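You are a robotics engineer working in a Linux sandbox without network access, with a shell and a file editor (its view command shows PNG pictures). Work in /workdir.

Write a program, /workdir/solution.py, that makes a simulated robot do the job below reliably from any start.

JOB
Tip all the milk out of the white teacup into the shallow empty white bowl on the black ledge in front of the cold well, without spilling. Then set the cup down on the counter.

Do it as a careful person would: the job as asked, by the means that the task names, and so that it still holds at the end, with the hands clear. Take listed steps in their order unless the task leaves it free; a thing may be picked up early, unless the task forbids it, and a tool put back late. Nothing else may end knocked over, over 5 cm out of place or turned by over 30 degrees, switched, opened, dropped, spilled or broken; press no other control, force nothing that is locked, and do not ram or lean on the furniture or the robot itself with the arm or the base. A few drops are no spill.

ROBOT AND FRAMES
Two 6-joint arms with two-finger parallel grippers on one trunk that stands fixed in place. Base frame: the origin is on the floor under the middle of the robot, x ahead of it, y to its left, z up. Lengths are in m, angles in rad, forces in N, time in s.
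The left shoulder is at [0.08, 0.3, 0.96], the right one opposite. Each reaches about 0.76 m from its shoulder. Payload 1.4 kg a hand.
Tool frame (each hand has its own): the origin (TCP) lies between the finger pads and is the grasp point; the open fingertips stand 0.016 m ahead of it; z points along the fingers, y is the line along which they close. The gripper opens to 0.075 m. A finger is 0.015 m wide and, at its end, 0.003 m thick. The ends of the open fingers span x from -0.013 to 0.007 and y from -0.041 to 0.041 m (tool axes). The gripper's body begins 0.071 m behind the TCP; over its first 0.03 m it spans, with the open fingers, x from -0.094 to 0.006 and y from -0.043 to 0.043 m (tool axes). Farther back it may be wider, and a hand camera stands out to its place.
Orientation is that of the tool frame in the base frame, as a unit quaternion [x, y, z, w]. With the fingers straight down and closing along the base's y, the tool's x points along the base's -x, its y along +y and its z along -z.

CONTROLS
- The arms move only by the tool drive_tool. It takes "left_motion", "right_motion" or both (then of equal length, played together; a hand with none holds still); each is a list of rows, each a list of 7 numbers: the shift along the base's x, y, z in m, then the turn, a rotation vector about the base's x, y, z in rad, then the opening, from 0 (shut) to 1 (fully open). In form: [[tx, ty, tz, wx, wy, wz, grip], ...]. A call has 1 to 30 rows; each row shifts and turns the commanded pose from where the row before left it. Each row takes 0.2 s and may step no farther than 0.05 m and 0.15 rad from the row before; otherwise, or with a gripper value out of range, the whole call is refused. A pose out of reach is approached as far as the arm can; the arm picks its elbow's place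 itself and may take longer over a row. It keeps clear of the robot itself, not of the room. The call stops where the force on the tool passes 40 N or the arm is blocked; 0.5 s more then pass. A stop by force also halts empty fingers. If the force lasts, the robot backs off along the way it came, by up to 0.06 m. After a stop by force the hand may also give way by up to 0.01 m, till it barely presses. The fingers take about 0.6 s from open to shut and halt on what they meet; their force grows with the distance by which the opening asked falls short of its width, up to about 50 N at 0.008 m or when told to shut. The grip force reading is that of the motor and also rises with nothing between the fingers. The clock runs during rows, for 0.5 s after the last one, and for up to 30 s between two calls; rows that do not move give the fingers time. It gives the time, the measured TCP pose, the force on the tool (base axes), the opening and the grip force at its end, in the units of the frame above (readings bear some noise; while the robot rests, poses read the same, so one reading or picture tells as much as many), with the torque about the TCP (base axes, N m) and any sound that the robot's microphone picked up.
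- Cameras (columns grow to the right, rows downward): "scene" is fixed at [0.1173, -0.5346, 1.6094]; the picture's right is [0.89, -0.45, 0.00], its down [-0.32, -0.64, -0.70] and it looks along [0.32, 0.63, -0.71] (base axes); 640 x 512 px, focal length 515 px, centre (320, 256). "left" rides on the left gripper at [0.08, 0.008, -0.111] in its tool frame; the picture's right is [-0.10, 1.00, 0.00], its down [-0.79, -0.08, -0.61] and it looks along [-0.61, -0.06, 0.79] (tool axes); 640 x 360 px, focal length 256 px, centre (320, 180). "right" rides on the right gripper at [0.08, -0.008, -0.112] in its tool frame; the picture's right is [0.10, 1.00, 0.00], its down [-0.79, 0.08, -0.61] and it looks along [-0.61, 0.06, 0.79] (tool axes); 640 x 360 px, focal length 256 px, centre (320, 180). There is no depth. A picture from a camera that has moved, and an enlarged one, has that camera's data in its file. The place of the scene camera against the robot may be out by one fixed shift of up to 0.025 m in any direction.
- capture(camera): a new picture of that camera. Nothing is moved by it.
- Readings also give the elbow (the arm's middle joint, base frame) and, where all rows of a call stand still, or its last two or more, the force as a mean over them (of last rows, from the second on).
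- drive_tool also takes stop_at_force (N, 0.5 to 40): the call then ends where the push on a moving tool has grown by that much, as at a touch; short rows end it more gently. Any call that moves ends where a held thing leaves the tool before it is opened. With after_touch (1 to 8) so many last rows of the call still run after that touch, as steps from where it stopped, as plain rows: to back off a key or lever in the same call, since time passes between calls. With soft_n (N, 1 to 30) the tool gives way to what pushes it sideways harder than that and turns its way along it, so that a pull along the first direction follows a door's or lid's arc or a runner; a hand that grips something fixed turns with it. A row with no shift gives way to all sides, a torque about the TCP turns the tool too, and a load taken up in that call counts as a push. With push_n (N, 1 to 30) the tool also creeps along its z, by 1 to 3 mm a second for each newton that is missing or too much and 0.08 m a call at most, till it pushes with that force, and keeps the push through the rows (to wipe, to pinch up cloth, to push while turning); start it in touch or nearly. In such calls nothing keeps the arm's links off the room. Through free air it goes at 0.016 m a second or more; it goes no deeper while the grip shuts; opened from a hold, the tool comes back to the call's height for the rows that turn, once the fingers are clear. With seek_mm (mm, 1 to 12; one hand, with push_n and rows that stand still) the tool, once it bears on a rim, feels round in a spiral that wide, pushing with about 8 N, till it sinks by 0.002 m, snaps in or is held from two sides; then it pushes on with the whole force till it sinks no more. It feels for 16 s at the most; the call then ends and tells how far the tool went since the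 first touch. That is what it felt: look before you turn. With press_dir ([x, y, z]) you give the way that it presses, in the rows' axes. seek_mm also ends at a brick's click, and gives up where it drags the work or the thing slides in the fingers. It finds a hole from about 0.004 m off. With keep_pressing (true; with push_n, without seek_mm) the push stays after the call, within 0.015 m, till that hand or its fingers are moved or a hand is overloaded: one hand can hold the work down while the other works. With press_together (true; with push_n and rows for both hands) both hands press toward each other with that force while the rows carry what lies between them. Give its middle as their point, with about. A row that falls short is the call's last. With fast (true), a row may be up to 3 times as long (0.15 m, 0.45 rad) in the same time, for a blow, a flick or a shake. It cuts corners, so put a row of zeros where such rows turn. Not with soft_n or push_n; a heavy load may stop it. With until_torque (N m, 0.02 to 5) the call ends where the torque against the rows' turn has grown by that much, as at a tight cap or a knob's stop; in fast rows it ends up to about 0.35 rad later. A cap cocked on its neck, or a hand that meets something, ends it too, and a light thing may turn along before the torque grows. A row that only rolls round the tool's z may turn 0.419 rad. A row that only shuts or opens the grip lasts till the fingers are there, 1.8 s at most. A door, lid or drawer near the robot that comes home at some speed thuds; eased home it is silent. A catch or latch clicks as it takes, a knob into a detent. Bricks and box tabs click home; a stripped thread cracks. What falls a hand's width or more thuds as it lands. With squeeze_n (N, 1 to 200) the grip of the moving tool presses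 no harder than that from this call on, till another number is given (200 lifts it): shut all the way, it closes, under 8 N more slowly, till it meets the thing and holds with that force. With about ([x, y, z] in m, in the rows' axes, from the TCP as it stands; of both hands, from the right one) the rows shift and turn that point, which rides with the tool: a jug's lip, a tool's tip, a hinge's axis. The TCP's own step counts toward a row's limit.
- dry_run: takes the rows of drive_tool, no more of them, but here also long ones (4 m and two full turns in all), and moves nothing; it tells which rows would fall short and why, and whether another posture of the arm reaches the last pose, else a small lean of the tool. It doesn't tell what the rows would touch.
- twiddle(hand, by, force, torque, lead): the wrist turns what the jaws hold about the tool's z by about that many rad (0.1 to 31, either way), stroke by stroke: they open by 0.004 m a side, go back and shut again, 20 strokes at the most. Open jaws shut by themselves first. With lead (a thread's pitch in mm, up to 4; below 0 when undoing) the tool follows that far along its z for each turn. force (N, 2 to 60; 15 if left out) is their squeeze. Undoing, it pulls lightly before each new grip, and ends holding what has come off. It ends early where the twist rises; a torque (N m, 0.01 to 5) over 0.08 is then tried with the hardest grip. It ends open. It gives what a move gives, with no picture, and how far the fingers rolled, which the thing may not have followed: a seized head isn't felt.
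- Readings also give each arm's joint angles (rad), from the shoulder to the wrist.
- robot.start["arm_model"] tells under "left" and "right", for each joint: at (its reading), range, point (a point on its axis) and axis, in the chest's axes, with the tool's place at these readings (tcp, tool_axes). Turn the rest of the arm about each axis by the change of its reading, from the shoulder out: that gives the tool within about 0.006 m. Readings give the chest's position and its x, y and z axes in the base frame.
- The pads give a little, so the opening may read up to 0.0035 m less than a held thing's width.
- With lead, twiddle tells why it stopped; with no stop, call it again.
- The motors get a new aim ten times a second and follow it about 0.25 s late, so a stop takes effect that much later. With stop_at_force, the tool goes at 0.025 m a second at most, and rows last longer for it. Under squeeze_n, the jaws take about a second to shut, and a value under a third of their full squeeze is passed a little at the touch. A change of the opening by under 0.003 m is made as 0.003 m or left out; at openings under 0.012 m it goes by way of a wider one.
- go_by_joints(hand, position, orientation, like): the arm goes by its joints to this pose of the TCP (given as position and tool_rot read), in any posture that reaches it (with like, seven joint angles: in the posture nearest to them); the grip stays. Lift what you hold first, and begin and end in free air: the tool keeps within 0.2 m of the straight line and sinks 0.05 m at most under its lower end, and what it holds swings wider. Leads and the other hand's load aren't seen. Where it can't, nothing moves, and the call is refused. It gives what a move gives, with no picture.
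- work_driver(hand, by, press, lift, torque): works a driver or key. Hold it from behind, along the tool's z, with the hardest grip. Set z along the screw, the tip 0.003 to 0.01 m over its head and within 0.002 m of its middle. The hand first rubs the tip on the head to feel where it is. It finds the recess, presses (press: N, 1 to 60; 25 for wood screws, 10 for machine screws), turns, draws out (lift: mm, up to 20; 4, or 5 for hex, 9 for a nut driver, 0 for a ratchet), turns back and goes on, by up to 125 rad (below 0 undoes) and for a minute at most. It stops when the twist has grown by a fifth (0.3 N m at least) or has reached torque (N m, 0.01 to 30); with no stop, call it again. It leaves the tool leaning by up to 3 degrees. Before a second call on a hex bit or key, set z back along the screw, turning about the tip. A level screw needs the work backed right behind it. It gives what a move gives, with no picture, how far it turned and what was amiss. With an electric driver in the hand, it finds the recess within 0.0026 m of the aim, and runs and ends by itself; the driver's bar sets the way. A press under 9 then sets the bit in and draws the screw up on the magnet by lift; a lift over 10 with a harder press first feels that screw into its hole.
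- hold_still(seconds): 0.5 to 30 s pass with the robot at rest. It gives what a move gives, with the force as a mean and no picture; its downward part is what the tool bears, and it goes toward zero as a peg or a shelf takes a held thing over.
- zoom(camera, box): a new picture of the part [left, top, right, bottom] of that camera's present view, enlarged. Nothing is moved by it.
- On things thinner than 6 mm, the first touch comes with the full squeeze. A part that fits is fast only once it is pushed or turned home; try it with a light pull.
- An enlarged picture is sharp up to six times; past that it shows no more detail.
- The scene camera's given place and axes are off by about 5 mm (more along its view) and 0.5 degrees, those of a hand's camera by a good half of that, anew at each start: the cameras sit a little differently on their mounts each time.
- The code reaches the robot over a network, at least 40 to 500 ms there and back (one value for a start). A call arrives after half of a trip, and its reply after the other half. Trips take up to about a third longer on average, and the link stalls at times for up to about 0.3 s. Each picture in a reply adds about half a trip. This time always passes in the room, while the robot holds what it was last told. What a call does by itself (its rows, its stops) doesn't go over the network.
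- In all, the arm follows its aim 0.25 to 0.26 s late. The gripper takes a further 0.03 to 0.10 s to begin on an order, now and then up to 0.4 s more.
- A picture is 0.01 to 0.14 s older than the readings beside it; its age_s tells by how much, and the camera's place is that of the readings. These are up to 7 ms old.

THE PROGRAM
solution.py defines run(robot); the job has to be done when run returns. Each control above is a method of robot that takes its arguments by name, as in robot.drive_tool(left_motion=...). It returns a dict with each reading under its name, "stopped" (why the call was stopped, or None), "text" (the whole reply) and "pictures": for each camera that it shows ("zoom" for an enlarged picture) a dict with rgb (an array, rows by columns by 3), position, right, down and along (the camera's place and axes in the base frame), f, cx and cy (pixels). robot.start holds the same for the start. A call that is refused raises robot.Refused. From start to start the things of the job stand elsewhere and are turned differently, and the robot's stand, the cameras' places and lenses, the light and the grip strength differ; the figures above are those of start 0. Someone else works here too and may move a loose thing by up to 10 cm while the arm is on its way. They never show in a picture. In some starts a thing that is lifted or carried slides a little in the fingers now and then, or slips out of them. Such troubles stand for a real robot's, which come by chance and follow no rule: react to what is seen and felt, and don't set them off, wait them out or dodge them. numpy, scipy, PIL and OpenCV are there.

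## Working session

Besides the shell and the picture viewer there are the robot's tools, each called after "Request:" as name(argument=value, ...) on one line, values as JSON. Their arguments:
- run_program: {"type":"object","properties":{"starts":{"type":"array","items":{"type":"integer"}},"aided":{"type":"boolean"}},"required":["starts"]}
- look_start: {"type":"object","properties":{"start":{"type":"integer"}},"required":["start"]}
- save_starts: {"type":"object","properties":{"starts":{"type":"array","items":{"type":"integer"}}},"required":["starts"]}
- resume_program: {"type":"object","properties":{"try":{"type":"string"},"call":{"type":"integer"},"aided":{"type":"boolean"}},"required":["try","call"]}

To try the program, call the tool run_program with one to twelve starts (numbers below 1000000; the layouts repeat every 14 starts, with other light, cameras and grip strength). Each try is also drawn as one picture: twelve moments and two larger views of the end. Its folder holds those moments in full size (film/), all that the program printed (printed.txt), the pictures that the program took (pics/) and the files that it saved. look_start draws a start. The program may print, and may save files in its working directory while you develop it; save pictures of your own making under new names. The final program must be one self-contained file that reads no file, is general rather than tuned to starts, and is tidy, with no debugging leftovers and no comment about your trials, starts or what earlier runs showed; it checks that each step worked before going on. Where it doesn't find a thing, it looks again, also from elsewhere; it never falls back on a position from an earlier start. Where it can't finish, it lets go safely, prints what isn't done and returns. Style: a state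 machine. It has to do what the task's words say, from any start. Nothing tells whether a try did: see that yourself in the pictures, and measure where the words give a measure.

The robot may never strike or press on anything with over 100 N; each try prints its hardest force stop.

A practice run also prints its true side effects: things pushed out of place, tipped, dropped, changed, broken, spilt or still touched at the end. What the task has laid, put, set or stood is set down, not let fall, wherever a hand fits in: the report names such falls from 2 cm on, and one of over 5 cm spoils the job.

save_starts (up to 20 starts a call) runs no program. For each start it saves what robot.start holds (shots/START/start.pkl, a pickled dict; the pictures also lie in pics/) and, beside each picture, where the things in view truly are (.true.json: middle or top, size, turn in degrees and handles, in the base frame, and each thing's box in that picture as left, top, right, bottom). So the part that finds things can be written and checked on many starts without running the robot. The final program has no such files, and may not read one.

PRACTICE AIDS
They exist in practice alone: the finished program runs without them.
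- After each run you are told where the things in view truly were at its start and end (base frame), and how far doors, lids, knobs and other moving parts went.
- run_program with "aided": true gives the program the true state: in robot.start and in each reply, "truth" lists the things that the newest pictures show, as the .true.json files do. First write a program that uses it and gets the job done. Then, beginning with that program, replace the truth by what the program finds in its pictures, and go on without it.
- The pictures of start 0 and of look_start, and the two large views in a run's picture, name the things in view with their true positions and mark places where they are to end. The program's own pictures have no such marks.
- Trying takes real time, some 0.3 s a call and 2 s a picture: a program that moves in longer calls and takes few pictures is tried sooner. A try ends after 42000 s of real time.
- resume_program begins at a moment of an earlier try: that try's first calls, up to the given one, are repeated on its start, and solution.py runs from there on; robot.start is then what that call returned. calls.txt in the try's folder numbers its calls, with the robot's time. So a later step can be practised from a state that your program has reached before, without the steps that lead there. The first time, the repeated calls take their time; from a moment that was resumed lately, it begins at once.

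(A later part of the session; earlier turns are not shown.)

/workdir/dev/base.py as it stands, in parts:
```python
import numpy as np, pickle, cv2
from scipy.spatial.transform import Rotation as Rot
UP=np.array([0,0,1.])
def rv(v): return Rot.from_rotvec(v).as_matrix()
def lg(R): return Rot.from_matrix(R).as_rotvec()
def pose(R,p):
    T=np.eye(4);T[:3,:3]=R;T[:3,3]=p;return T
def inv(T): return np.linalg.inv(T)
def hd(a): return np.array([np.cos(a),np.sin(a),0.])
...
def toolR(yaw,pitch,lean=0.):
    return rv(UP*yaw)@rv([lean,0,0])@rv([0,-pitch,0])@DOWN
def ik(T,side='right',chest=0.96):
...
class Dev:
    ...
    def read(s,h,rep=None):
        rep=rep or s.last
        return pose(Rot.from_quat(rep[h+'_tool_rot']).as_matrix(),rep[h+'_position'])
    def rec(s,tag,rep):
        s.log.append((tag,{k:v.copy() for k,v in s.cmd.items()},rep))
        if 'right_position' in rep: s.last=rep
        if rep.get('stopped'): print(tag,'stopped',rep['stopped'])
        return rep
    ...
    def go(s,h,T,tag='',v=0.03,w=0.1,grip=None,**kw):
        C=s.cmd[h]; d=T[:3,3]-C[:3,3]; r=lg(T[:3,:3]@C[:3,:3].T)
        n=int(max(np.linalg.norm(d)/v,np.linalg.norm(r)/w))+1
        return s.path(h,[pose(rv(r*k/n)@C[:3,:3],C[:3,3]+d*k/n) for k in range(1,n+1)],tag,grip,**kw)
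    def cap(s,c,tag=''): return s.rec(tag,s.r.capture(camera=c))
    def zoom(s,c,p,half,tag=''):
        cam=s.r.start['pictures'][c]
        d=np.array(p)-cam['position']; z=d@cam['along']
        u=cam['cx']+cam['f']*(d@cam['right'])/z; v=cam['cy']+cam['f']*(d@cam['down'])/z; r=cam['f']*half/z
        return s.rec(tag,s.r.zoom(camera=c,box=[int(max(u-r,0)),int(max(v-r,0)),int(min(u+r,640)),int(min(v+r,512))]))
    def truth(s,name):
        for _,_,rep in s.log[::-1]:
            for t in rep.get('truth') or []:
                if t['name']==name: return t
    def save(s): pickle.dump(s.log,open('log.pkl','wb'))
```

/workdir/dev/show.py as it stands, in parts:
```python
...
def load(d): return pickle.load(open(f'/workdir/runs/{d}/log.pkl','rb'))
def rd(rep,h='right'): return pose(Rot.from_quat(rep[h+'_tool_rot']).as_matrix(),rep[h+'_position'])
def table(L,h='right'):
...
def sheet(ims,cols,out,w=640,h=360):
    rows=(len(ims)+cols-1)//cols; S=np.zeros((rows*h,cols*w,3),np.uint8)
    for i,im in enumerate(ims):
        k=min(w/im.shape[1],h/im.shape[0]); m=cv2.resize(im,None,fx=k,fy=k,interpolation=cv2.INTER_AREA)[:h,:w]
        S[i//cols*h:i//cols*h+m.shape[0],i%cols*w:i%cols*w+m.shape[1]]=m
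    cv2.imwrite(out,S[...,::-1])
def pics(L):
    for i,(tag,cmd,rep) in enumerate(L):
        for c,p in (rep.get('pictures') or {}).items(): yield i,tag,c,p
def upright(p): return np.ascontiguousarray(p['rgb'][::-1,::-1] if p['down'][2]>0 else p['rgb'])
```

View /tmp/z.png

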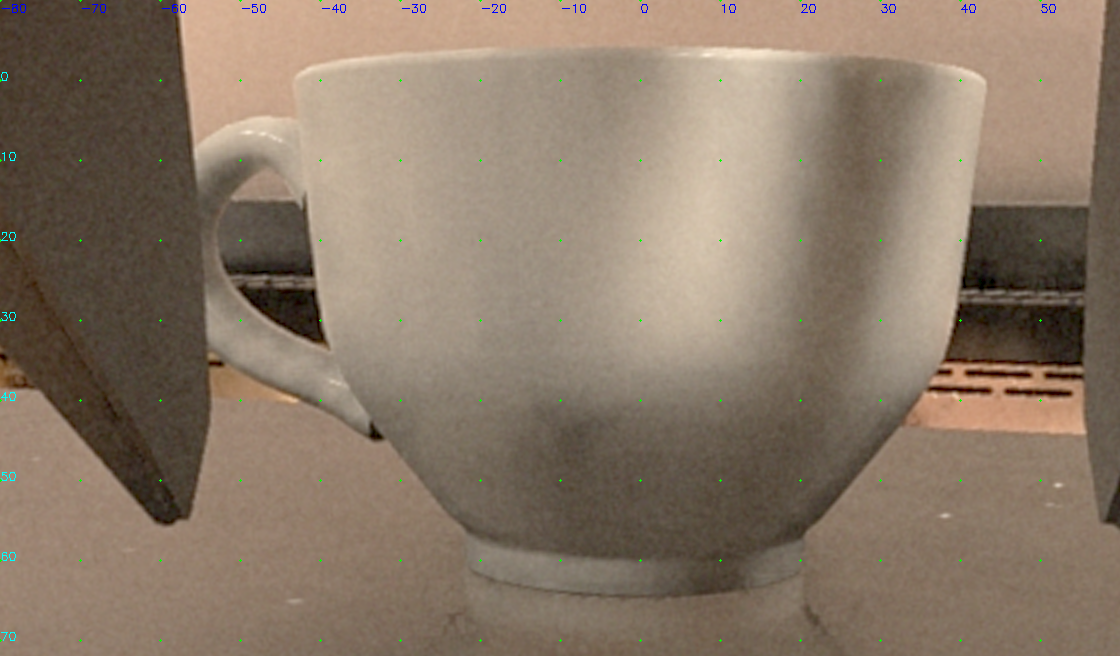

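```bash
cd /workdir; cat > dev/e2.py <<'EOF'
def run(robot):
    D=Dev(robot)
    try:
        for h in('left','right'):
            T=D.cmd[h].copy(); T[2,3]+=0.11; D.go(h,T,'up')
            D.go(h,pose(toolR(0,1.3),[0.42,T[1,3],1.12]),'cal'); D.cap(h,'cal')
            D.rec('calz',robot.zoom(camera=h,box=[220,110,420,222]))
        D.go('right',pose(toolR(0,0.87),[0.5,-0.05,1.1]),'show',grip=0)
        D.go('left',pose(toolR(-np.pi/2+0.2,1.2),[0.47,0.09,1.13]),'see'); D.cap('left','see')
        D.rec('seez',robot.zoom(camera='left',box=[160,40,400,175]))
        D.go('left',pose(toolR(0,1.3),[0.42,0.3,1.12]),'park')
        t=D.truth('teacup'); c=np.array(t['centre'])-0.013*hd(np.radians(t['yaw'])); c[2]=t['foot_top_z'][1]
        y0=np.arctan2(c[1]+0.3,c[0]-0.06)
        for dy,pitch,back,up in[(0.2,0.5,0.03,0.13),(0.2,0.7,0.06,0.10),(-0.1,0.7,0.05,0.07),(0.5,0.7,0.05,0.07),(0.1,0.87,0.05,0.07),(0.1,0.87,0.01,0.04),(0.1,1.0,0.03,0.05)]:
            yaw=y0+dy; g=c+0.0415*hd(yaw-np.pi/2)
            T=pose(toolR(yaw,pitch),g-back*hd(yaw)+UP*up)
            if ik(T)[1]<0.505: D.go('right',T,'v',grip=1); D.cap('right','v')
        D.go('right',pose(toolR(0,1.5),[0.42,-0.3,1.2]),'park'); D.go('left',pose(toolR(0,1.5),[0.42,0.3,1.2]),'park')
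    finally: D.save()
EOF
sed -i "s/if rep.get('stopped'): print(tag,'stopped',rep\['stopped'\])/if rep.get('stopped') or 'reach' in rep['text']: print(tag,'stopped',rep['stopped'],[l for l in rep['text'].split(chr(10)) if 'reach' in l])/" dev/base.py
cat dev/base.py dev/e2.py > solution.py
```

```text
(no output)
```

Request:
run_program(starts=[0,4,9], aided=true)

```text
start 0: the program ran to its end; ended at 36 s after 27 calls; force stops 0; side effects: none; picture: runs/004_start0/film.png
truly, at the start (base frame, m): teacup middle [0.522, -0.066, 0.93], turned 11.0 degrees; spare bowl middle [0.482, 0.103, 0.924], turned 119.0 degrees; cold well thermostat middle [0.355, 0.309, 0.789], turned to -25.0 degrees (shut -75.0, open 75.0); cooling switch middle [0.36, 0.394, 0.792], turned to 10.0 degrees (shut -10.0, open 10.0); fridge thermostat middle [0.37, -0.211, 0.789], turned to -25.0 degrees (shut -75.0, open 75.0); canopy light switch middle [0.358, 0.469, 0.792], turned to 10.0 degrees (shut -10.0, open 10.0); fridge switch middle [0.375, -0.126, 0.792], turned to 10.0 degrees (shut -10.0, open 10.0); butter portion middle [0.726, 0.173, 0.813], turned 111.0 degrees
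truly, at the end (base frame, m): spare bowl middle [0.482, 0.103, 0.924], turned 119.0 degrees; cold well thermostat middle [0.355, 0.309, 0.789], turned to -25.0 degrees (shut -75.0, open 75.0); cooling switch middle [0.36, 0.394, 0.792], turned to 10.0 degrees (shut -10.0, open 10.0); fridge thermostat middle [0.37, -0.211, 0.789], turned to -25.0 degrees (shut -75.0, open 75.0); fridge switch middle [0.375, -0.126, 0.792], turned to 10.0 degrees (shut -10.0, open 10.0); canopy light switch middle [0.358, 0.469, 0.792], turned to 10.0 degrees (shut -10.0, open 10.0)
truly, parts that move: cold well thermostat turns from -75 (shut) to 75 (open) degrees: -25 at the start, -25 to -25 on the way, -25 at the end; cooling switch turns from -10 (shut) to 10 (open) degrees: 10 at the start, 10 to 10 on the way, 10 at the end; fridge thermostat turns from -75 (shut) to 75 (open) degrees: -25 at the start, -25 to -25 on the way, -25 at the end; canopy light switch turns from -10 (shut) to 10 (open) degrees: 10 at the start, 10 to 10 on the way, 10 at the end; fridge switch turns from -10 (shut) to 10 (open) degrees: 10 at the start, 10 to 10 on the way, 10 at the end

start 4: the program ran to its end; ended at 35 s after 27 calls; force stops 0; side effects: none; picture: runs/004_start4/film.png
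truly, at the start (base frame, m): teacup middle [0.511, -0.155, 0.939], turned 179.0 degrees; spare bowl middle [0.496, -0.004, 0.933], turned -110.0 degrees; fridge thermostat middle [0.387, -0.307, 0.798], turned to -25.0 degrees (shut -75.0, open 75.0); cooling switch middle [0.405, 0.297, 0.801], turned to 10.0 degrees (shut -10.0, open 10.0); fridge switch middle [0.395, -0.223, 0.801], turned to 10.0 degrees (shut -10.0, open 10.0); canopy light switch middle [0.406, 0.372, 0.801], turned to 10.0 degrees (shut -10.0, open 10.0)
truly, at the end (base frame, m): teacup middle [0.511, -0.155, 0.939], turned 179.0 degrees; spare bowl middle [0.496, -0.004, 0.933], turned -110.0 degrees
truly, parts that move: fridge thermostat turns from -75 (shut) to 75 (open) degrees: -25 at the start, -25 to -25 on the way, -25 at the end; cooling switch turns from -10 (shut) to 10 (open) degrees: 10 at the start, 10 to 10 on the way, 10 at the end; fridge switch turns from -10 (shut) to 10 (open) degrees: 10 at the start, 10 to 10 on the way, 10 at the end; canopy light switch turns from -10 (shut) to 10 (open) degrees: 10 at the start, 10 to 10 on the way, 10 at the end

start 9: the program ran to its end; ended at 40 s after 29 calls; force stops 0; side effects: none; picture: runs/004_start9/film.png
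truly, at the start (base frame, m): teacup middle [0.459, -0.131, 0.927], turned 149.0 degrees; spare bowl middle [0.434, 0.056, 0.921], turned 107.0 degrees; fridge thermostat middle [0.349, -0.304, 0.787], turned to -25.0 degrees (shut -75.0, open 75.0); cooling switch middle [0.369, 0.301, 0.789], turned to 10.0 degrees (shut -10.0, open 10.0); fridge switch middle [0.358, -0.219, 0.789], turned to 10.0 degrees (shut -10.0, open 10.0); cold well thermostat middle [0.36, 0.216, 0.787], turned to -25.0 degrees (shut -75.0, open 75.0); canopy light switch middle [0.371, 0.376, 0.789], turned to 10.0 degrees (shut -10.0, open 10.0); serving fork middle [0.711, 0.175, 0.78], turned -108.0 degrees
truly, at the end (base frame, m): teacup middle [0.459, -0.131, 0.927], turned 149.0 degrees; spare bowl middle [0.434, 0.056, 0.921], turned 107.0 degrees
truly, parts that move: fridge thermostat turns from -75 (shut) to 75 (open) degrees: -25 at the start, -25 to -25 on the way, -25 at the end; cooling switch turns from -10 (shut) to 10 (open) degrees: 10 at the start, 10 to 10 on the way, 10 at the end; fridge switch turns from -10 (shut) to 10 (open) degrees: 10 at the start, 10 to 10 on the way, 10 at the end; cold well thermostat turns from -75 (shut) to 75 (open) degrees: -25 at the start, -25 to -25 on the way, -25 at the end; canopy light switch turns from -10 (shut) to 10 (open) degrees: 10 at the start, 10 to 10 on the way, 10 at the end
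```

```bash
cd /workdir; python3 -c "
from dev.show import *
ims=[]
for s in (0,9):
    L=load(f'004_start{s}'); P={t:p for i,t,c,p in pics(L)}
    ims+=[(255*(upright(P[k])/255)**0.6).astype('u1') for k in('calz','see','seez')]
sheet(ims,3,'/tmp/z.png')
"
```

```text
(no output)
```

View /tmp/z.png

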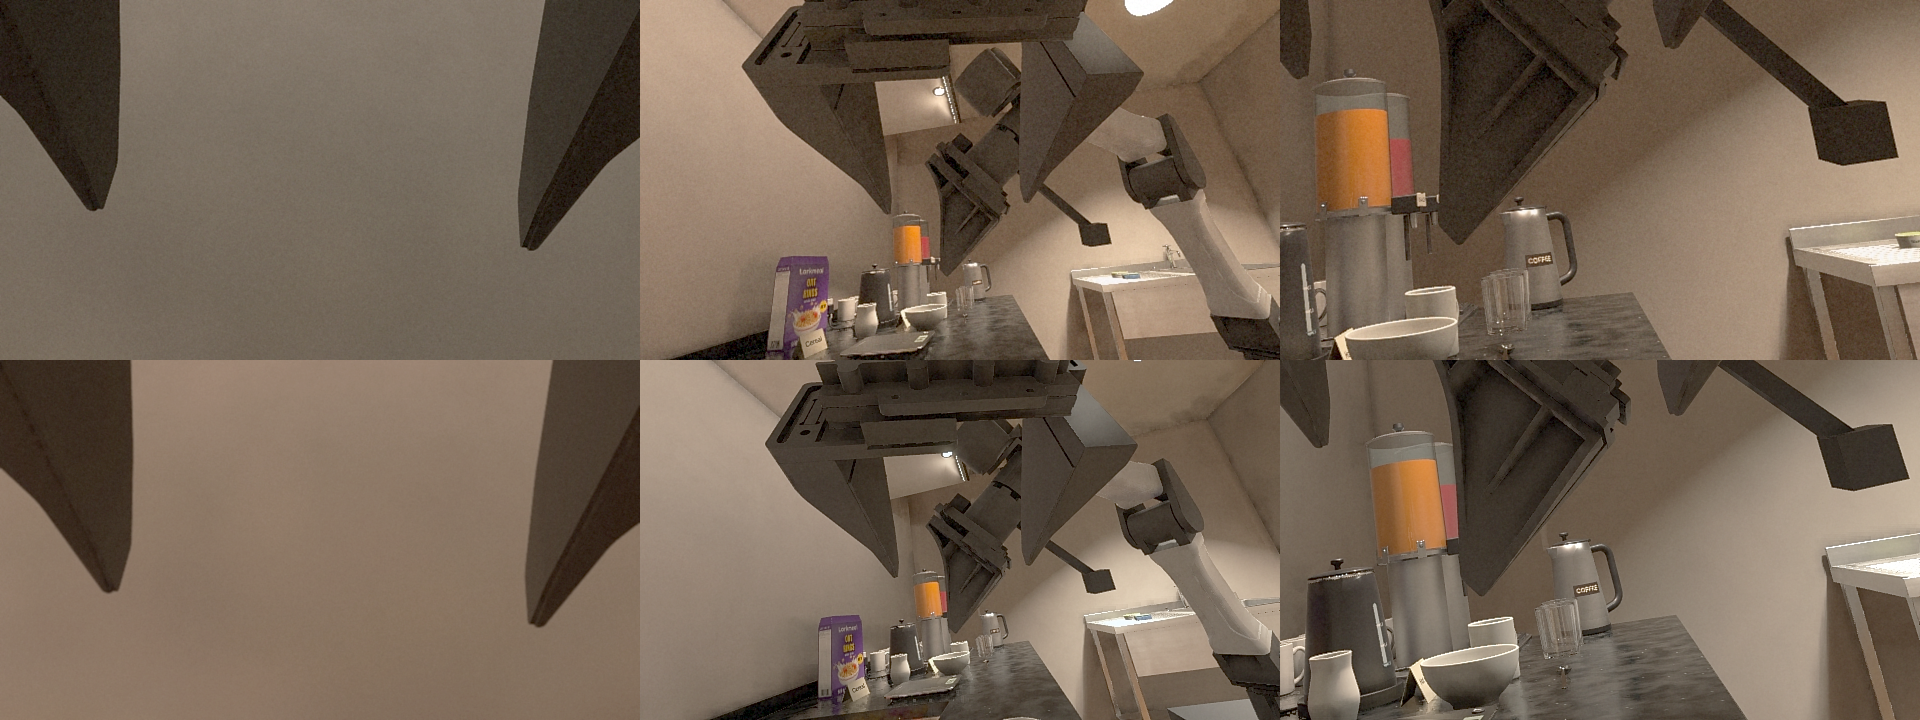

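```bash
cd /workdir; cat > dev/vision.py <<'EOF'
class View:
    """A picture with its pinhole model."""

    def __init__(self, picture):
        self.rgb = np.asarray(picture["rgb"], np.uint8)
        self.eye = np.array(picture["position"], float)
        axes = np.array([picture["right"], picture["down"], picture["along"]], float)
        self.axes = Rot.from_matrix(axes).as_matrix()
        self.f = float(picture["f"])
        self.centre = np.array([picture["cx"], picture["cy"]], float) - 0.5
        self.size = np.array(self.rgb.shape[1::-1])
        self.tone = np.sqrt((self.rgb.astype(np.float32) + 12) / 267)
        self.hidden = np.zeros(self.rgb.shape[:2], np.uint8)
        self._edges = {}

    def depth(self, points):
        return (points - self.eye) @ self.axes[2]

    def project(self, points):
        local = (points - self.eye) @ self.axes.T
        return self.centre + self.f * local[..., :2] / np.maximum(local[..., 2:], 0.01)

    def ray(self, pixel):
        return np.append((pixel - self.centre) / self.f, 1.0) @ self.axes

    def shows(self, pixels):
        inside = np.all((pixels > 2) & (pixels < self.size - 3), axis=-1)
        index = np.clip(np.rint(pixels), 0, self.size - 1).astype(int)
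        return inside & (self.hidden[index[..., 1], index[..., 0]] == 0)

    def hide(self, corners):
        hull = cv2.convexHull(np.clip(self.project(corners), -5000, 5000).astype(np.int32))
        cv2.fillConvexPoly(self.hidden, hull, 1)
        self._edges = {}

    def edges(self, blur):
        """Edge direction as (cos 2a, sin 2a), faded where the edge is faint."""
        blur = round(2 * max(blur, 1.0)) / 2
        if blur not in self._edges:
            smooth = cv2.GaussianBlur(self.tone, (0, 0), blur)
            gx = cv2.Sobel(smooth, cv2.CV_32F, 1, 0) * blur / 8
            gy = cv2.Sobel(smooth, cv2.CV_32F, 0, 1) * blur / 8
            xx, yy, xy = (gx * gx).sum(2), (gy * gy).sum(2), (gx * gy).sum(2)
            field = np.dstack([xx - yy, 2 * xy]) / (xx + yy + 0.035 ** 2)[..., None]
            field[self.hidden > 0] = 0
            self._edges[blur] = field
        return self._edges[blur]


def sample(image, pixels, border=cv2.BORDER_REPLICATE):
    """Image values at an array of rows by columns of pixel positions."""
    return cv2.remap(image, pixels.astype(np.float32), None, cv2.INTER_LINEAR, borderMode=border)


def outside(polygon, pixels):
    """Roughly how far pixels lie outside a convex polygon (negative inside)."""
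    side = np.roll(polygon, -1, 0) - polygon
    normal = np.c_[side[:, 1], -side[:, 0]] / (np.linalg.norm(side, axis=1)[:, None] + 1e-9)
    return (pixels @ normal.T - (polygon * normal).sum(1)).max(-1)


class Vessel:
    """A body of revolution made of convex parts; its frame is at the middle of the rim."""

    def __init__(self, *profiles):
        circle = np.array([hd(a) for a in np.linspace(0, 2 * np.pi, 72, endpoint=False)])
        self.parts = [np.vstack([r * circle - d * UP for r, d in profile]) / 1000 for profile in profiles]
        self.radius = max(r for r, _ in profiles[0]) / 1000
        self.height = profiles[-1][-1][1] / 1000

    def hulls(self, view, frame):
        for part in self.parts:
            points = part @ frame[:3, :3].T + frame[:3, 3]
            pixels = view.project(points)
            index = cv2.convexHull(pixels.astype(np.float32), returnPoints=False)[:, 0]
            yield points[index], pixels[index]

    def outline(self, view, frame, count=120):
        """Points of the silhouette, their pixels and their outward normals in the picture."""
        hulls = list(self.hulls(view, frame))
        pitch = cv2.arcLength(hulls[0][1].astype(np.float32), True) / count
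        pieces = []
        for points, pixels in hulls:
            loop = np.vstack([np.c_[points, pixels], np.r_[points[0], pixels[0]]])
            run = np.r_[0, np.cumsum(np.linalg.norm(np.diff(loop[:, 3:], axis=0), axis=1))]
            at = np.arange(0, run[-1], pitch)
            here, ahead, behind = (np.array([np.interp((at + k * pitch) % run[-1], run, column)
                                             for column in loop.T]).T for k in (0, 0.7, -0.7))
            along = (ahead - behind)[:, 3:]
            normal = np.c_[along[:, 1], -along[:, 0]] / (np.linalg.norm(along, axis=1)[:, None] + 1e-9)
            keep = np.ones(len(at), bool)
            for _, other in hulls:
                if other is not pixels:
                    keep &= outside(other, here[:, 3:]) > 0.1 * pitch
            pieces.append(np.c_[here[:, :3], normal][keep])
        joined = np.vstack(pieces)
        return joined[:, :3], view.project(joined[:, :3]), joined[:, 3:]


def edge_match(view, pixels, normals, blur):
    """For rows of pixel positions: 1 where an edge runs as the normals say, 0 in blank or clutter."""
    field = sample(view.edges(blur), pixels, cv2.BORDER_CONSTANT)
    nx, ny = normals[..., 0], normals[..., 1]
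    return field[..., 0] * (nx * nx - ny * ny) + field[..., 1] * 2 * nx * ny


def slide(view, vessel, frame, span, scales):
    """Slides the outline over the picture by up to span metres; gives the best score and frame."""
    best = (-1.0, frame)
    per_metre = view.f / view.depth(frame[:3, 3])
    blur = max(0.035 * vessel.radius * per_metre, 1.0)
    steps = np.arange(-span * per_metre, span * per_metre + blur, blur)
    shifts = np.stack(np.meshgrid(steps, steps), -1).reshape(-1, 1, 2)
    for scale in scales:
        middle = view.eye + scale * (frame[:3, 3] - view.eye)
        _, pixels, normals = vessel.outline(view, pose(frame[:3, :3], middle), 60)
        scores = edge_match(view, pixels + shifts, normals, blur).mean(1)
        k = scores.argmax()
        if scores[k] > best[0]:
            moved = view.eye + view.depth(middle) * view.ray(view.project(middle) + shifts[k, 0])
            best = (float(scores[k]), pose(frame[:3, :3], moved))
    return best


def nearest_edges(view, pixels, normals, reach):
    """Offsets along the normals to the most likely edges, and how distinct those are."""
    step = max(reach / 12, 0.5)
    offsets = np.arange(-reach - 3 * step, reach + 3.5 * step, step)
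    grid = pixels[:, None] + offsets[:, None] * normals[:, None]
    tangent = (normals[:, ::-1] * [1, -1])[:, None]
    strip = np.mean([sample(view.tone, grid + k * tangent) for k in (-2, -1, 0, 1, 2)], axis=0)
    slope = np.linalg.norm(gaussian_filter1d(strip, max(0.8 / step, 1.0), axis=1, order=1), axis=2) / min(step, 1.0)
    before, here, after = slope[:, :-2], slope[:, 1:-1], slope[:, 2:]
    offsets = offsets[1:-1]
    merit = here / (here + 0.08) * np.exp(-0.5 * (offsets / (0.7 * reach)) ** 2) * ((here > before) & (here >= after))
    pick = np.arange(len(pixels)), merit.argmax(1)
    fine = 0.5 * (after[pick] - before[pick]) / np.maximum(2 * here[pick] - before[pick] - after[pick], 1e-9)
    found = offsets[pick[1]] + step * np.clip(fine, -0.5, 0.5)
    distinct = here[pick] ** 2 / (here[pick] ** 2 + 0.02 ** 2) * (merit[pick] > 0)
    return found, distinct * view.shows(pixels + found[:, None] * normals)


def refine(view, vessel, frame, tilt, upright=None, shift=0.03):
    """Fits the outline to the edges. Gives the frame, the share of the visible outline that
    lies on an edge, and the share of the outline that is visible."""
    upright = frame[:3, 2] if upright is None else upright
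    anchor = frame[:3, 3]
    agree = visible = 0.0
    for share in (0.16, 0.12, 0.09, 0.06, 0.045, 0.035, 0.03, 0.03):
        size = vessel.radius * view.f / max(view.depth(frame[:3, 3]), 0.05)
        points, pixels, normals = vessel.outline(view, frame)
        seen = view.shows(pixels)
        visible = seen.mean()
        if seen.sum() < 20:
            return frame, 0.0, visible
        points, pixels, normals = points[seen], pixels[seen], normals[seen]
        reach = max(share * size, 2.5)
        found, distinct = nearest_edges(view, pixels, normals, reach)
        lean = ((pixels - view.centre) * normals).sum(1) / view.f
        pull = np.c_[normals, -lean] @ view.axes * (view.f / view.depth(points))[:, None]
        jacobian = np.c_[pull, np.cross(points - frame[:3, 3], pull) @ frame[:3, :2]]
        stiffness = np.r_[[shift] * 3, [tilt] * 2] ** -2.0 * max(0.02 * size, 1.0) ** 2
        prior = np.r_[anchor - frame[:3, 3], np.cross(frame[:3, 2], upright) @ frame[:3, :2]]
        change = np.zeros(5)
        for width in (0.8, 0.5, 0.35, 0.3):
            weight = distinct / (1 + ((found - jacobian @ change) / (width * reach)) ** 2) ** 2
            change = np.linalg.solve(jacobian.T * weight @ jacobian + np.diag(stiffness),
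                                     jacobian.T @ (weight * found) + stiffness * prior)
        agree = np.mean((np.abs(found - jacobian @ change) < max(0.015 * size, 0.9)) & (distinct > 0.3))
        frame = pose(rv(frame[:3, :2] @ change[3:]) @ frame[:3, :3], frame[:3, 3] + change[:3])
    return frame, float(agree), float(visible)


CUP = Vessel([(41.8, 0), (42.7, 0.6), (43, 1.8), (42.2, 10), (41, 20), (39.6, 30), (38.3, 35), (35.5, 40),
              (31.5, 45), (27.2, 50), (21.3, 57)], [(21.3, 56), (21, 62)])
BOWL = Vessel([(69.5, 0), (72, 1), (73, 3.5), (72, 6), (69, 7.5)], [(68, 7), (61, 20), (53, 32), (44, 41), (36, 46)],
              [(36, 45), (35, 49.5)])
EOF
sed -i 's/^from scipy.spatial.transform import Rotation as Rot/from scipy.spatial.transform import Rotation as Rot\nfrom scipy.ndimage import gaussian_filter1d/' dev/base.py
cat >> dev/show.py <<'EOF'
exec(open('/workdir/dev/vision.py').read())
def trueframes(things):
    out={}
    for t in things:
        if t['name']=='teacup':
            a=np.radians(t['yaw']); c=np.array(t['centre'])-0.013*hd(a); c[2]=t['foot_top_z'][1]; out['cup']=pose(rv(UP*a),c)
        if t['name']=='spare bowl':
            c=np.array(t['centre']); c[2]=t['foot_top_z'][1]; out['bowl']=pose(np.eye(3),c)
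    return out
def draw(im,view,ves,T,col=(0,255,0),k=1):
    _,px,n=ves.outline(view,T,60)
    for p in px: cv2.circle(im,tuple(np.rint(((p+0.5)*k-0.5)*16).astype(int).tolist()),16,col,-1,cv2.LINE_AA,4)
EOF
cat > /tmp/a.py <<'EOF'
from dev.show import *
ims=[]
for s in (0,4,9):
    L=load(f'004_start{s}'); tf=trueframes(L[0][2]['truth'])
    for i,t,c,p in pics(L):
        if t!='v': continue
        V=View(p); sc,T=slide(V,CUP,tf['cup'],0.03,(0.92,0.96,1,1.04,1.08))
        T,ag,vis=refine(V,CUP,T,0.08)
        tool=rd(L[i-1][2])
        E=rv(np.cross(T[:3,2],UP))
        tcp=tf['cup'][:3,3]+E@(tool[:3,3]-T[:3,3])
        print(s,i,round(sc,2),round(ag,2),round(vis,2),(T[:3,3]-tf['cup'][:3,3])*1e3,'tilt',np.degrees(lg(E)),'tcp err',(tcp-tool[:3,3])*1e3, np.degrees(ik(tool)[0]))
        im=p['rgb'].copy(); draw(im,V,CUP,T); draw(im,V,CUP,tf['cup'],(255,0,0)); ims.append(im[::-1,::-1][120:,120:440])
sheet(ims[::2][:8],4,'/tmp/z.png',400,300)
for s in [0,2,4,7,11,12]:
    d=pickle.load(open(f'runs/002_start{s}/zooms.pkl','rb'))
    for n,k,ves in(('teacup','cup',CUP),('spare bowl','bowl',BOWL)):
        tf=trueframes(d[n]['truth']); V=View(d[n]['pictures']['zoom'])
        sc,T=slide(V,ves,tf[k],0.04,(0.97,1,1.03)); T,ag,vis=refine(V,ves,T,0.01,shift=0.1)
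        print(s,k,round(sc,2),round(ag,2),round(vis,2),V.axes@(T[:3,3]-tf[k][:3,3])*1e3,np.degrees(T[:2,2]))
EOF
python3 - < /tmp/a.py
```

```text
0 15 0.81 0.99 0.89 [-1.5 -1.5  5.9] tilt [-0.3 -1.8  0. ] tcp err [-1.4  2.1 -6.1] [ 17.4  17.7  71.9  52.1  13.4 -16.2]
0 17 0.77 0.95 1.0 [-0.7  0.1  5.2] tilt [-1.1 -1.   0. ] tcp err [-0.3  1.  -4.7] [22.8 14.1 83.9 42.5 -0.6  0.8]
0 19 0.81 0.98 1.0 [-0.6 -2.1  4.8] tilt [-0.9 -1.7  0. ] tcp err [-1.4  3.2 -3.7] [ 14.4  26.4  65.4  55.3  25.  -33.7]
0 21 0.72 0.96 0.89 [-0.9  1.3  4.4] tilt [-1.  -1.9  0. ] tcp err [-1.1 -0.2 -3.9] [18.1  9.1 95.  27.7 11.6 -9.9]
0 23 0.63 0.84 1.0 [-0.2  1.8  4.3] tilt [-1.1 -1.   0. ] tcp err [-0.3 -1.2 -3.3] [19.5 16.4 92.7 22.6 10.5 -9. ]
0 25 0.51 0.82 0.82 [0.3 0.4 3. ] tilt [-1.2 -0.1  0. ] tcp err [-0.4  0.5 -1.9] [ 18.7   9.  104.6  10.7  11.8  -8.2]
4 15 0.67 0.95 0.89 [-6.4 -5.   6. ] tilt [2.4 1.3 0. ] tcp err [ 8.4  1.3 -8. ] [  7.1  13.6  75.1  53.6  13.4 -17. ]
4 17 0.66 0.85 1.0 [-8.5 -0.7  6.2] tilt [2.1 1.6 0. ] tcp err [10.2 -1.5 -7.2] [12.6 10.  86.4 44.3 -0.6  0.6]
4 19 0.73 0.93 1.0 [-3.7 -6.9  3.2] tilt [1.9 2.2 0. ] tcp err [ 6.3  4.6 -5.1] [  4.2  22.8  68.   56.8  24.9 -34.3]
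4 21 0.55 0.88 0.84 [-5.8 -2.5  4.6] tilt [ 2.6 -0.1  0. ] tcp err [ 5.7 -0.3 -7.1] [  8.    4.9  97.4  29.6  11.7 -10.2]
4 23 0.47 0.68 0.85 [-6.6 -2.6  5.3] tilt [0.9 1.3 0. ] tcp err [ 7.4  2.1 -6.1] [ 9.5 12.1 95.5 24.  10.6 -9.3]
4 25 0.43 0.77 0.77 [-4.6 -2.9  3.1] tilt [3.4 2.9 0. ] tcp err [ 6.8  0.3 -5.7] [  8.4   4.6 106.9  12.9  12.2  -8.5]
9 15 0.68 1.0 0.72 [ 2.9 -3.1  6. ] tilt [1.  0.3 0. ] tcp err [-2.2  1.  -6.8] [ 13.5  24.3  50.5  77.6   9.2 -17.1]
9 17 0.87 0.96 1.0 [ 1.7 -2.8  5.7] tilt [1.3 1.8 0. ] tcp err [ 1.3  0.7 -6.3] [  9.8   3.3  89.5  49.8  14.5 -18.3]
9 19 0.76 0.92 1.0 [-1.6  0.4  4.9] tilt [1.4 1.4 0. ] tcp err [ 3.1 -2.  -5.5] [ 15.8   0.  100.   40.4   0.5  -0.1]
9 21 0.83 0.97 1.0 [ 2.6 -2.1  3.2] tilt [0.6 2.4 0. ] tcp err [ 0.2  1.3 -3.8] [  6.6  11.8  85.3  51.2  26.2 -35.8]
9 23 0.58 0.85 0.88 [ 1.4 -0.2  4.6] tilt [1.7 0.8 0. ] tcp err [-0.6 -1.7 -6.1] [ 10.7  -4.7 109.4  27.3  12.7 -11.2]
9 25 0.59 0.72 0.98 [0.8 0.8 2.9] tilt [1.4 2.3 0. ] tcp err [ 0.6 -1.7 -4.2] [ 12.7   2.7 109.3  19.7  11.2  -9.9]
9 27 0.46 0.71 0.81 [ 2.2 -0.7  4.7] tilt [3.6 1.8 0. ] tcp err [-0.8 -2.1 -7.7] [ 11.2  -4.8 118.9  10.5  13.4  -9.5]
0 cup 0.93 0.99 1.0 [  3.7 -19.3 -21.7] [ 0.1 -0.1]
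0 bowl 0.98 1.0 1.0 [  4.9 -16.  -40.4] [0.2 0. ]
2 cup 0.91 0.96 1.0 [ -6.5 -13.7 -43.1] [ 0.  -0.1]
2 bowl 0.98 1.0 1.0 [ -1.4 -10.8 -67. ] [-0.1 -0. ]
4 cup 0.91 1.0 1.0 [ 10.3  -6.4 -29.9] [ 0.  -0.2]
4 bowl 0.9 1.0 1.0 [  5.1  -8.3 -44.3] [-0.2 -0.3]
7 cup 0.94 0.99 1.0 [ 20.9 -11.4 -42.2] [0. 0.]
7 bowl 0.95 1.0 1.0 [ 17.9 -15.9 -56.7] [ 0.2 -0.1]
11 cup 0.92 1.0 1.0 [  8.8  -1.3 -37.1] [ 0.1 -0.1]
11 bowl 0.77 0.85 1.0 [ 10.6  -3.4 -57.6] [ 0.2 -0.2]
12 cup 0.94 1.0 1.0 [ -9.9   0.8 -31.6] [0.1 0. ]
12 bowl 0.99 1.0 1.0 [ -9.    6.9 -48.9] [0.4 0.2]
```

View /tmp/z.png

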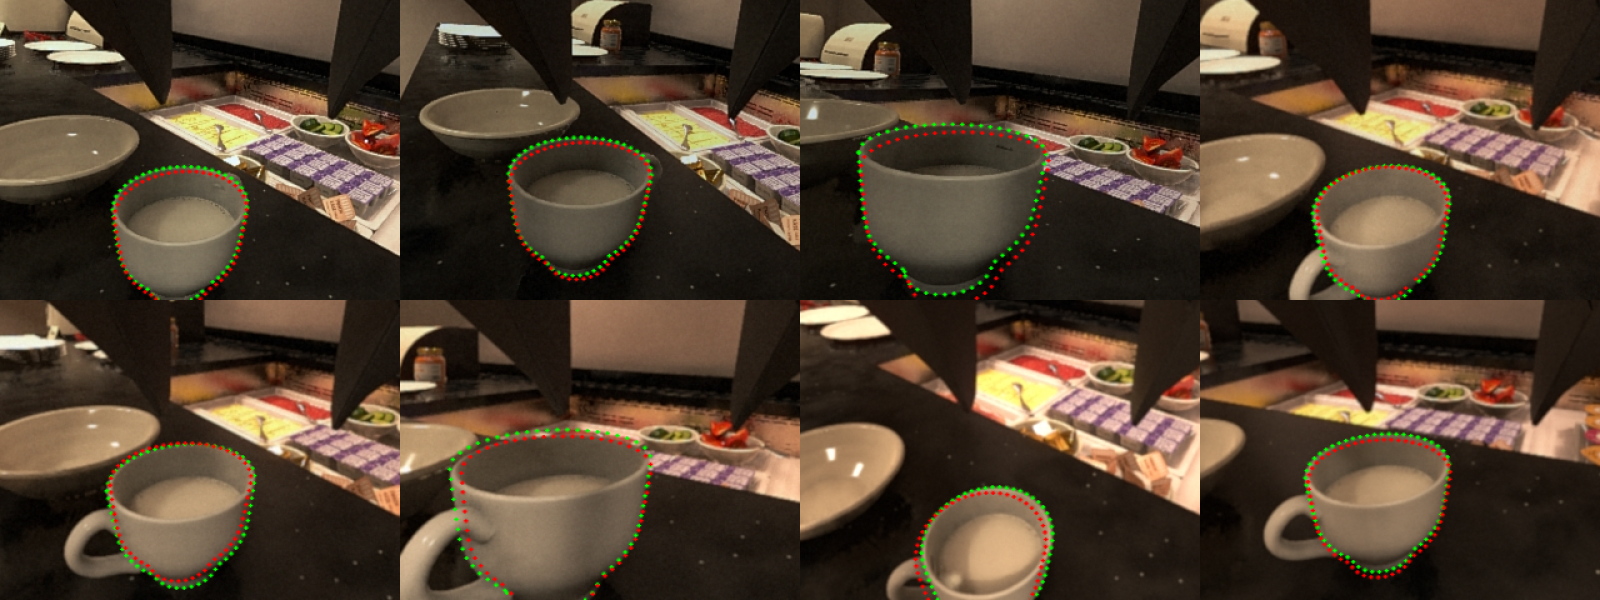

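```bash
cd /workdir; cat > /tmp/a.py <<'EOF'
from dev.show import *
import json
R=[]
for s in range(20):
    d=pickle.load(open(f'shots/{s}/start.pkl','rb')); tf=trueframes(json.load(open(f'shots/{s}/pics/000_scene.true.json'))['things'])
    V=View(d['pictures']['scene']); o=[]; r=[]
    for k,ves in(('cup',CUP),('bowl',BOWL)):
        sc,T=slide(V,ves,tf[k],0.04,(0.94,0.97,1,1.03)); T,ag,vis=refine(V,ves,T,0.01,shift=0.1)
        o+=[round(sc,2),round(ag,2),V.axes@(T[:3,3]-tf[k][:3,3])*1e3]; r.append(V.depth(tf[k][:3,3])/V.depth(T[:3,3]))
    print(s,*o,round(V.depth(T[:3,3]),2),np.round(r,3).tolist()); R.append(r)
print(np.mean(R,0).tolist(),np.std(R,0).tolist())
EOF
python3 - < /tmp/a.py
```

```text
0 0.88 0.98 [  2.  -19.8 -30.3] 0.97 0.97 [  4.6 -16.1 -42.5] 0.94 [1.036, 1.045]
1 0.91 0.99 [  1.7 -29.6 -27. ] 0.9 0.94 [ -3.4 -31.  -36.9] 0.84 [1.032, 1.044]
2 0.86 0.97 [ -9.3 -14.1 -60.9] 0.98 0.99 [ -1.9 -10.4 -75.5] 1.26 [1.052, 1.06]
3 0.81 0.94 [ 13.4 -18.4 -31.3] 0.97 0.95 [ 19.  -15.1 -40.4] 0.97 [1.036, 1.042]
4 0.84 0.95 [ 11.1  -7.9 -36.5] 0.92 1.0 [  5.   -8.9 -46.2] 0.76 [1.047, 1.061]
5 0.85 0.93 [ 13.5  -8.6 -37.4] 0.97 0.96 [ 18.3  -3.7 -50.5] 1.3 [1.031, 1.039]
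6 0.88 0.99 [ -4.7 -10.9 -21.8] 0.97 0.93 [ -9.4  -9.3 -35.8] 0.79 [1.031, 1.046]
7 0.85 0.98 [ 21.2 -11.8 -44.5] 0.98 1.0 [ 17.9 -15.8 -55.9] 0.78 [1.052, 1.072]
8 0.82 0.95 [ -4.5  -1.8 -29.2] 0.87 0.96 [ -2.6   0.5 -42.3] 0.96 [1.033, 1.044]
9 0.78 0.94 [-10.4 -20.  -26.8] 0.86 0.97 [-14.2 -17.4 -42.2] 0.84 [1.037, 1.05]
10 0.9 0.97 [  6.7 -17.2 -37.4] 0.84 0.88 [  5.7 -11.7 -53.2] 0.98 [1.043, 1.054]
11 0.87 0.95 [  9.5  -0.2 -57.9] 0.76 0.9 [ 10.6  -3.9 -59.9] 1.22 [1.043, 1.049]
12 0.89 0.97 [-11.   -0.7 -37.1] 0.98 1.0 [ -9.5   6.8 -51.7] 0.92 [1.046, 1.056]
13 0.91 1.0 [  5.9   3.4 -38.7] 0.98 1.0 [ 12.1   0.8 -45.2] 0.87 [1.04, 1.052]
14 0.89 0.98 [-24.3  -0.4 -67.3] 0.96 0.97 [-21.    5.5 -76.8] 1.66 [1.042, 1.046]
15 0.87 0.98 [ -0.4 -27.4 -16. ] 0.97 0.97 [  1.6 -24.4 -30.5] 0.98 [1.018, 1.031]
16 0.86 0.96 [ 18.9   4.7 -54.3] 0.98 1.0 [ 19.8   0.7 -66.7] 1.21 [1.041, 1.055]
17 0.86 0.97 [  2.8 -12.8 -42.8] 0.97 1.0 [  5.7  -9.2 -61.7] 1.3 [1.035, 1.048]
18 0.76 0.86 [  1.9  -8.8 -28.8] 0.97 0.99 [  5.2  -6.5 -42.2] 0.9 [1.034, 1.047]
19 0.85 0.93 [-22.4  -4.3 -21.8] 0.97 0.97 [-19.1  -1.8 -35.3] 0.97 [1.026, 1.036]
[1.037822581076125, 1.0488416637900264] [0.008344138134058553, 0.00904415558654713]
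```

```bash
cd /workdir; cat > /tmp/a.py <<'EOF'
from dev.show import *
import json
for k,ves in(('cup',CUP),('bowl',BOWL)):
    A=[];b=[]
    for s in range(20):
        d=pickle.load(open(f'shots/{s}/start.pkl','rb')); tf=trueframes(json.load(open(f'shots/{s}/pics/000_scene.true.json'))['things'])
        V=View(d['pictures']['scene'])
        sc,T=slide(V,ves,tf[k],0.04,(0.94,0.97,1,1.03)); T,ag,vis=refine(V,ves,T,0.01,shift=0.1)
        A.append(np.c_[np.eye(3),tf[k][:3,3]-V.eye]); b.append(T[:3,3]-tf[k][:3,3])
    A=np.vstack(A);b=np.hstack(b); x=np.linalg.lstsq(A,b)[0]
    print(k,x*1e3,'resid',(b-A@x).reshape(-1,3).std(0)*1e3)
EOF
python3 - < /tmp/a.py
```

```text
cup [ -1.6   2.7  11.2 -29.9] resid [13.2  7.   6.3]
bowl [ -0.8   2.6  11.2 -39.3] resid [12.8  7.6  6.7]
```

```bash
cd /workdir; cat > /tmp/a.py <<'EOF'
from dev.show import *
prof={'cup':[[(41.8, 0), (42.7, 0.6), (43, 1.8), (42.2, 10), (41, 20), (39.6, 30), (38.3, 35), (35.5, 40),(31.5, 45), (27.2, 50), (21.3, 57)], [(21.3, 56), (21, 62)]],
'bowl':[[(69.5, 0), (72, 1), (73, 3.5), (72, 6), (69, 7.5)], [(68, 7), (61, 20), (53, 32), (44, 41), (36, 46)],[(36, 45), (35, 49.5)]]}
prof={k:[np.array(p)*s for p in prof[k]] for k,s in(('cup',1.03),('bowl',1.042))}
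views={'cup':[],'bowl':[]}
for s in [0,2,4,7,11,12]:
    d=pickle.load(open(f'runs/002_start{s}/zooms.pkl','rb'))
    for n,k in(('teacup','cup'),('spare bowl','bowl')): views[k].append((View(d[n]['pictures']['zoom']),trueframes(d[n]['truth'])[k],0.01))
for r in ('004_start0','004_start4','004_start9','003_start12'):
    L=load(r); tf=trueframes(L[0][2]['truth'])
    for i,t,c,p in pics(L):
        if t in('v','lview','hi','mid','side'):
            for k in views: views[k].append((View(p),tf[k],0.06))
for k in views:
    P=prof[k]; ves=Vessel(*P); S=[]
    for V,T,tl in views[k]:
        if V.depth(T[:3,3])<0.12: continue
        sc,T=slide(V,ves,T,0.03,(0.94,0.97,1,1.03)); T,ag,vis=refine(V,ves,T,tl,UP,0.1)
        if ag>0.55 and vis>0.6: S.append([V,T,tl])
    for it in range(6):
        ves=Vessel(*P); allp=np.vstack(P); rs=[];ags=[]
        for e in S:
            V,T,tl=e; T,ag,vis=refine(V,ves,T,tl,UP,0.1); e[1]=T; ags.append(ag)
            pts,px,n=ves.outline(V,T,200); size=ves.radius*V.f/V.depth(T[:3,3])
            f,di=nearest_edges(V,px,n,max(2.5,0.04*size)); loc=(pts-T[:3,3])@T[:3,:3]*1e3
            rs.append(np.c_[np.hypot(loc[:,0],loc[:,1]),-loc[:,2],f*V.depth(pts)/V.f*1e3][di>0.5])
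        rs=np.vstack(rs); idx=np.linalg.norm(rs[:,None,:2]-allp,axis=2).argmin(1); j=0; out=[]
        for p in P:
            t=np.gradient(p,axis=0); n=np.c_[t[:,1],-t[:,0]]; n/=np.linalg.norm(n,axis=1)[:,None]
            if p is P[-1]: n[-1]=[0.6,0.8]
            for i in range(len(p)):
                m=rs[idx==j,2]; j+=1; out.append(np.median(m) if len(m)>8 else 0)
                p[i]+=0.7*out[-1]*n[i]
        if it in(0,5): print(k,len(S),round(np.mean(ags),3),np.array(out))
    print([[tuple(x) for x in np.round(p,1).tolist()] for p in P])
EOF
python3 - < /tmp/a.py
```

```text
cup 28 0.92 [-0.   0.   0.1 -0.1 -0.1 -0.  -0.1  0.   0.3  0.4  0.   0.3 -0.1]
cup 28 0.928 [ 0.  -0.   0.  -0.   0.   0.   0.   0.  -0.   0.   0.   0.4 -0. ]
[[(43.1, -0.0), (44.0, 0.6), (44.5, 1.9), (43.3, 10.3), (42.2, 20.6), (40.8, 30.9), (39.4, 36.0), (36.6, 41.2), (32.7, 46.6), (28.5, 51.9), (21.8, 58.6)], [(23.1, 57.8), (21.6, 63.8)]]
bowl 27 0.831 [-0.  -0.   0.1  0.1  0.   0.2  1.  -0.1 -0.3  0.   0.  -0.4]
bowl 27 0.884 [-0.  -0.   0.   0.   0.  -0.1  0.   0.  -0.1  0.   0.  -0.3]
[[(72.4, 0.0), (75.0, 1.1), (76.2, 3.6), (75.2, 6.4), (71.9, 7.8)], [(72.0, 7.9), (64.5, 21.4), (55.1, 33.2), (45.4, 42.1), (37.5, 47.9)], [(37.0, 46.6), (35.5, 50.3)]]
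```

```bash
cd /workdir; python3 - <<'EOF'
s=open('dev/vision.py').read()
s=s[:s.index('CUP = Vessel')]+'''CUP = Vessel([(43.1, 0), (44, 0.6), (44.5, 1.9), (43.3, 10.3), (42.2, 20.6), (40.8, 30.9), (39.4, 36), (36.6, 41.2),
              (32.7, 46.6), (28.5, 51.9), (22, 58.5)], [(22.2, 57.8), (21.6, 63.8)])
BOWL = Vessel([(72.4, 0), (75, 1.1), (76.2, 3.6), (75.2, 6.4), (71.9, 7.8)],
              [(72, 7.9), (64.5, 21.4), (55.1, 33.2), (45.4, 42.1), (37.5, 47.9), (35.5, 50.5)])


def finger_tips(view):
    """Pixels of the two finger tips in a picture where they stand dark against the wall."""
    grey = cv2.GaussianBlur(cv2.cvtColor(view.rgb, cv2.COLOR_RGB2GRAY), (0, 0), 1.2)
    dark = cv2.threshold(grey, 0, 1, cv2.THRESH_BINARY_INV | cv2.THRESH_OTSU)[1]
    _, labels, stats, _ = cv2.connectedComponentsWithStats(dark)
    tips = []
    for label in 1 + np.argsort(-stats[1:, cv2.CC_STAT_AREA])[:2]:
        rows, columns = np.nonzero(labels == label)
        end = rows <= rows.min() + 0.006 * view.f
        tips.append([columns[end].mean(), rows.min()])
    return np.array(sorted(tips))
'''
open('dev/vision.py','w').write(s)
EOF
python3 - <<'EOF'
from dev.show import *
for s in (0,4,9):
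    L=load(f'004_start{s}')
    for (i,t,c,p),h in zip([x for x in pics(L) if x[1]=='calz'],('left','right')):
        V=View(p); tips=finger_tips(V); T=rd(L[i-2][2],h); Ti=inv(T)
        r=[Ti[:3,:3]@V.ray(t) for t in tips]; e=Ti[:3,:3]@V.eye+Ti[:3,3]
        A=np.c_[-r[0],r[1]]; b=np.array([0,L[i-2][2][h+'_opening']+0.003,0]); x=np.linalg.lstsq(A,b)[0]
        print(s,h,tips.ravel(),'mid',(e+(r[0]*x[0]+r[1]*x[1])/2)*1e3,'res',(A@x-b)*1e3,'eye',e*1e3)
EOF
```

```text
0 left [104.4 150.  552.8 114. ] mid [ 7.2  1.  10.3] res [-0.2 -0.  -0.1] eye [  81.5    7.4 -111.7]
0 right [108.4 109.  545.1 149. ] mid [ 4.7  1.5 14.1] res [-0.6 -0.  -0.3] eye [  80.1   -7.8 -111.1]
4 left [122.3 138.  554.1 101. ] mid [ 6.   3.3 16.5] res [ 0. -0.  0.] eye [  81.4    7.7 -111.6]
4 right [ 97.9  81.  547.6 120. ] mid [10.6  0.1 13.4] res [-0. -0. -0.] eye [  79.8   -7.8 -111.5]
9 left [ 99.2 141.  528.4 103. ] mid [ 5.8 -1.2 16.6] res [ 0.2 -0.   0.1] eye [  81.2    8.2 -111.4]
9 right [100.9  92.  529.8 127. ] mid [ 6.2 -1.2 18.8] res [ 0.3 -0.   0.2] eye [  79.9   -8.3 -111. ]
```

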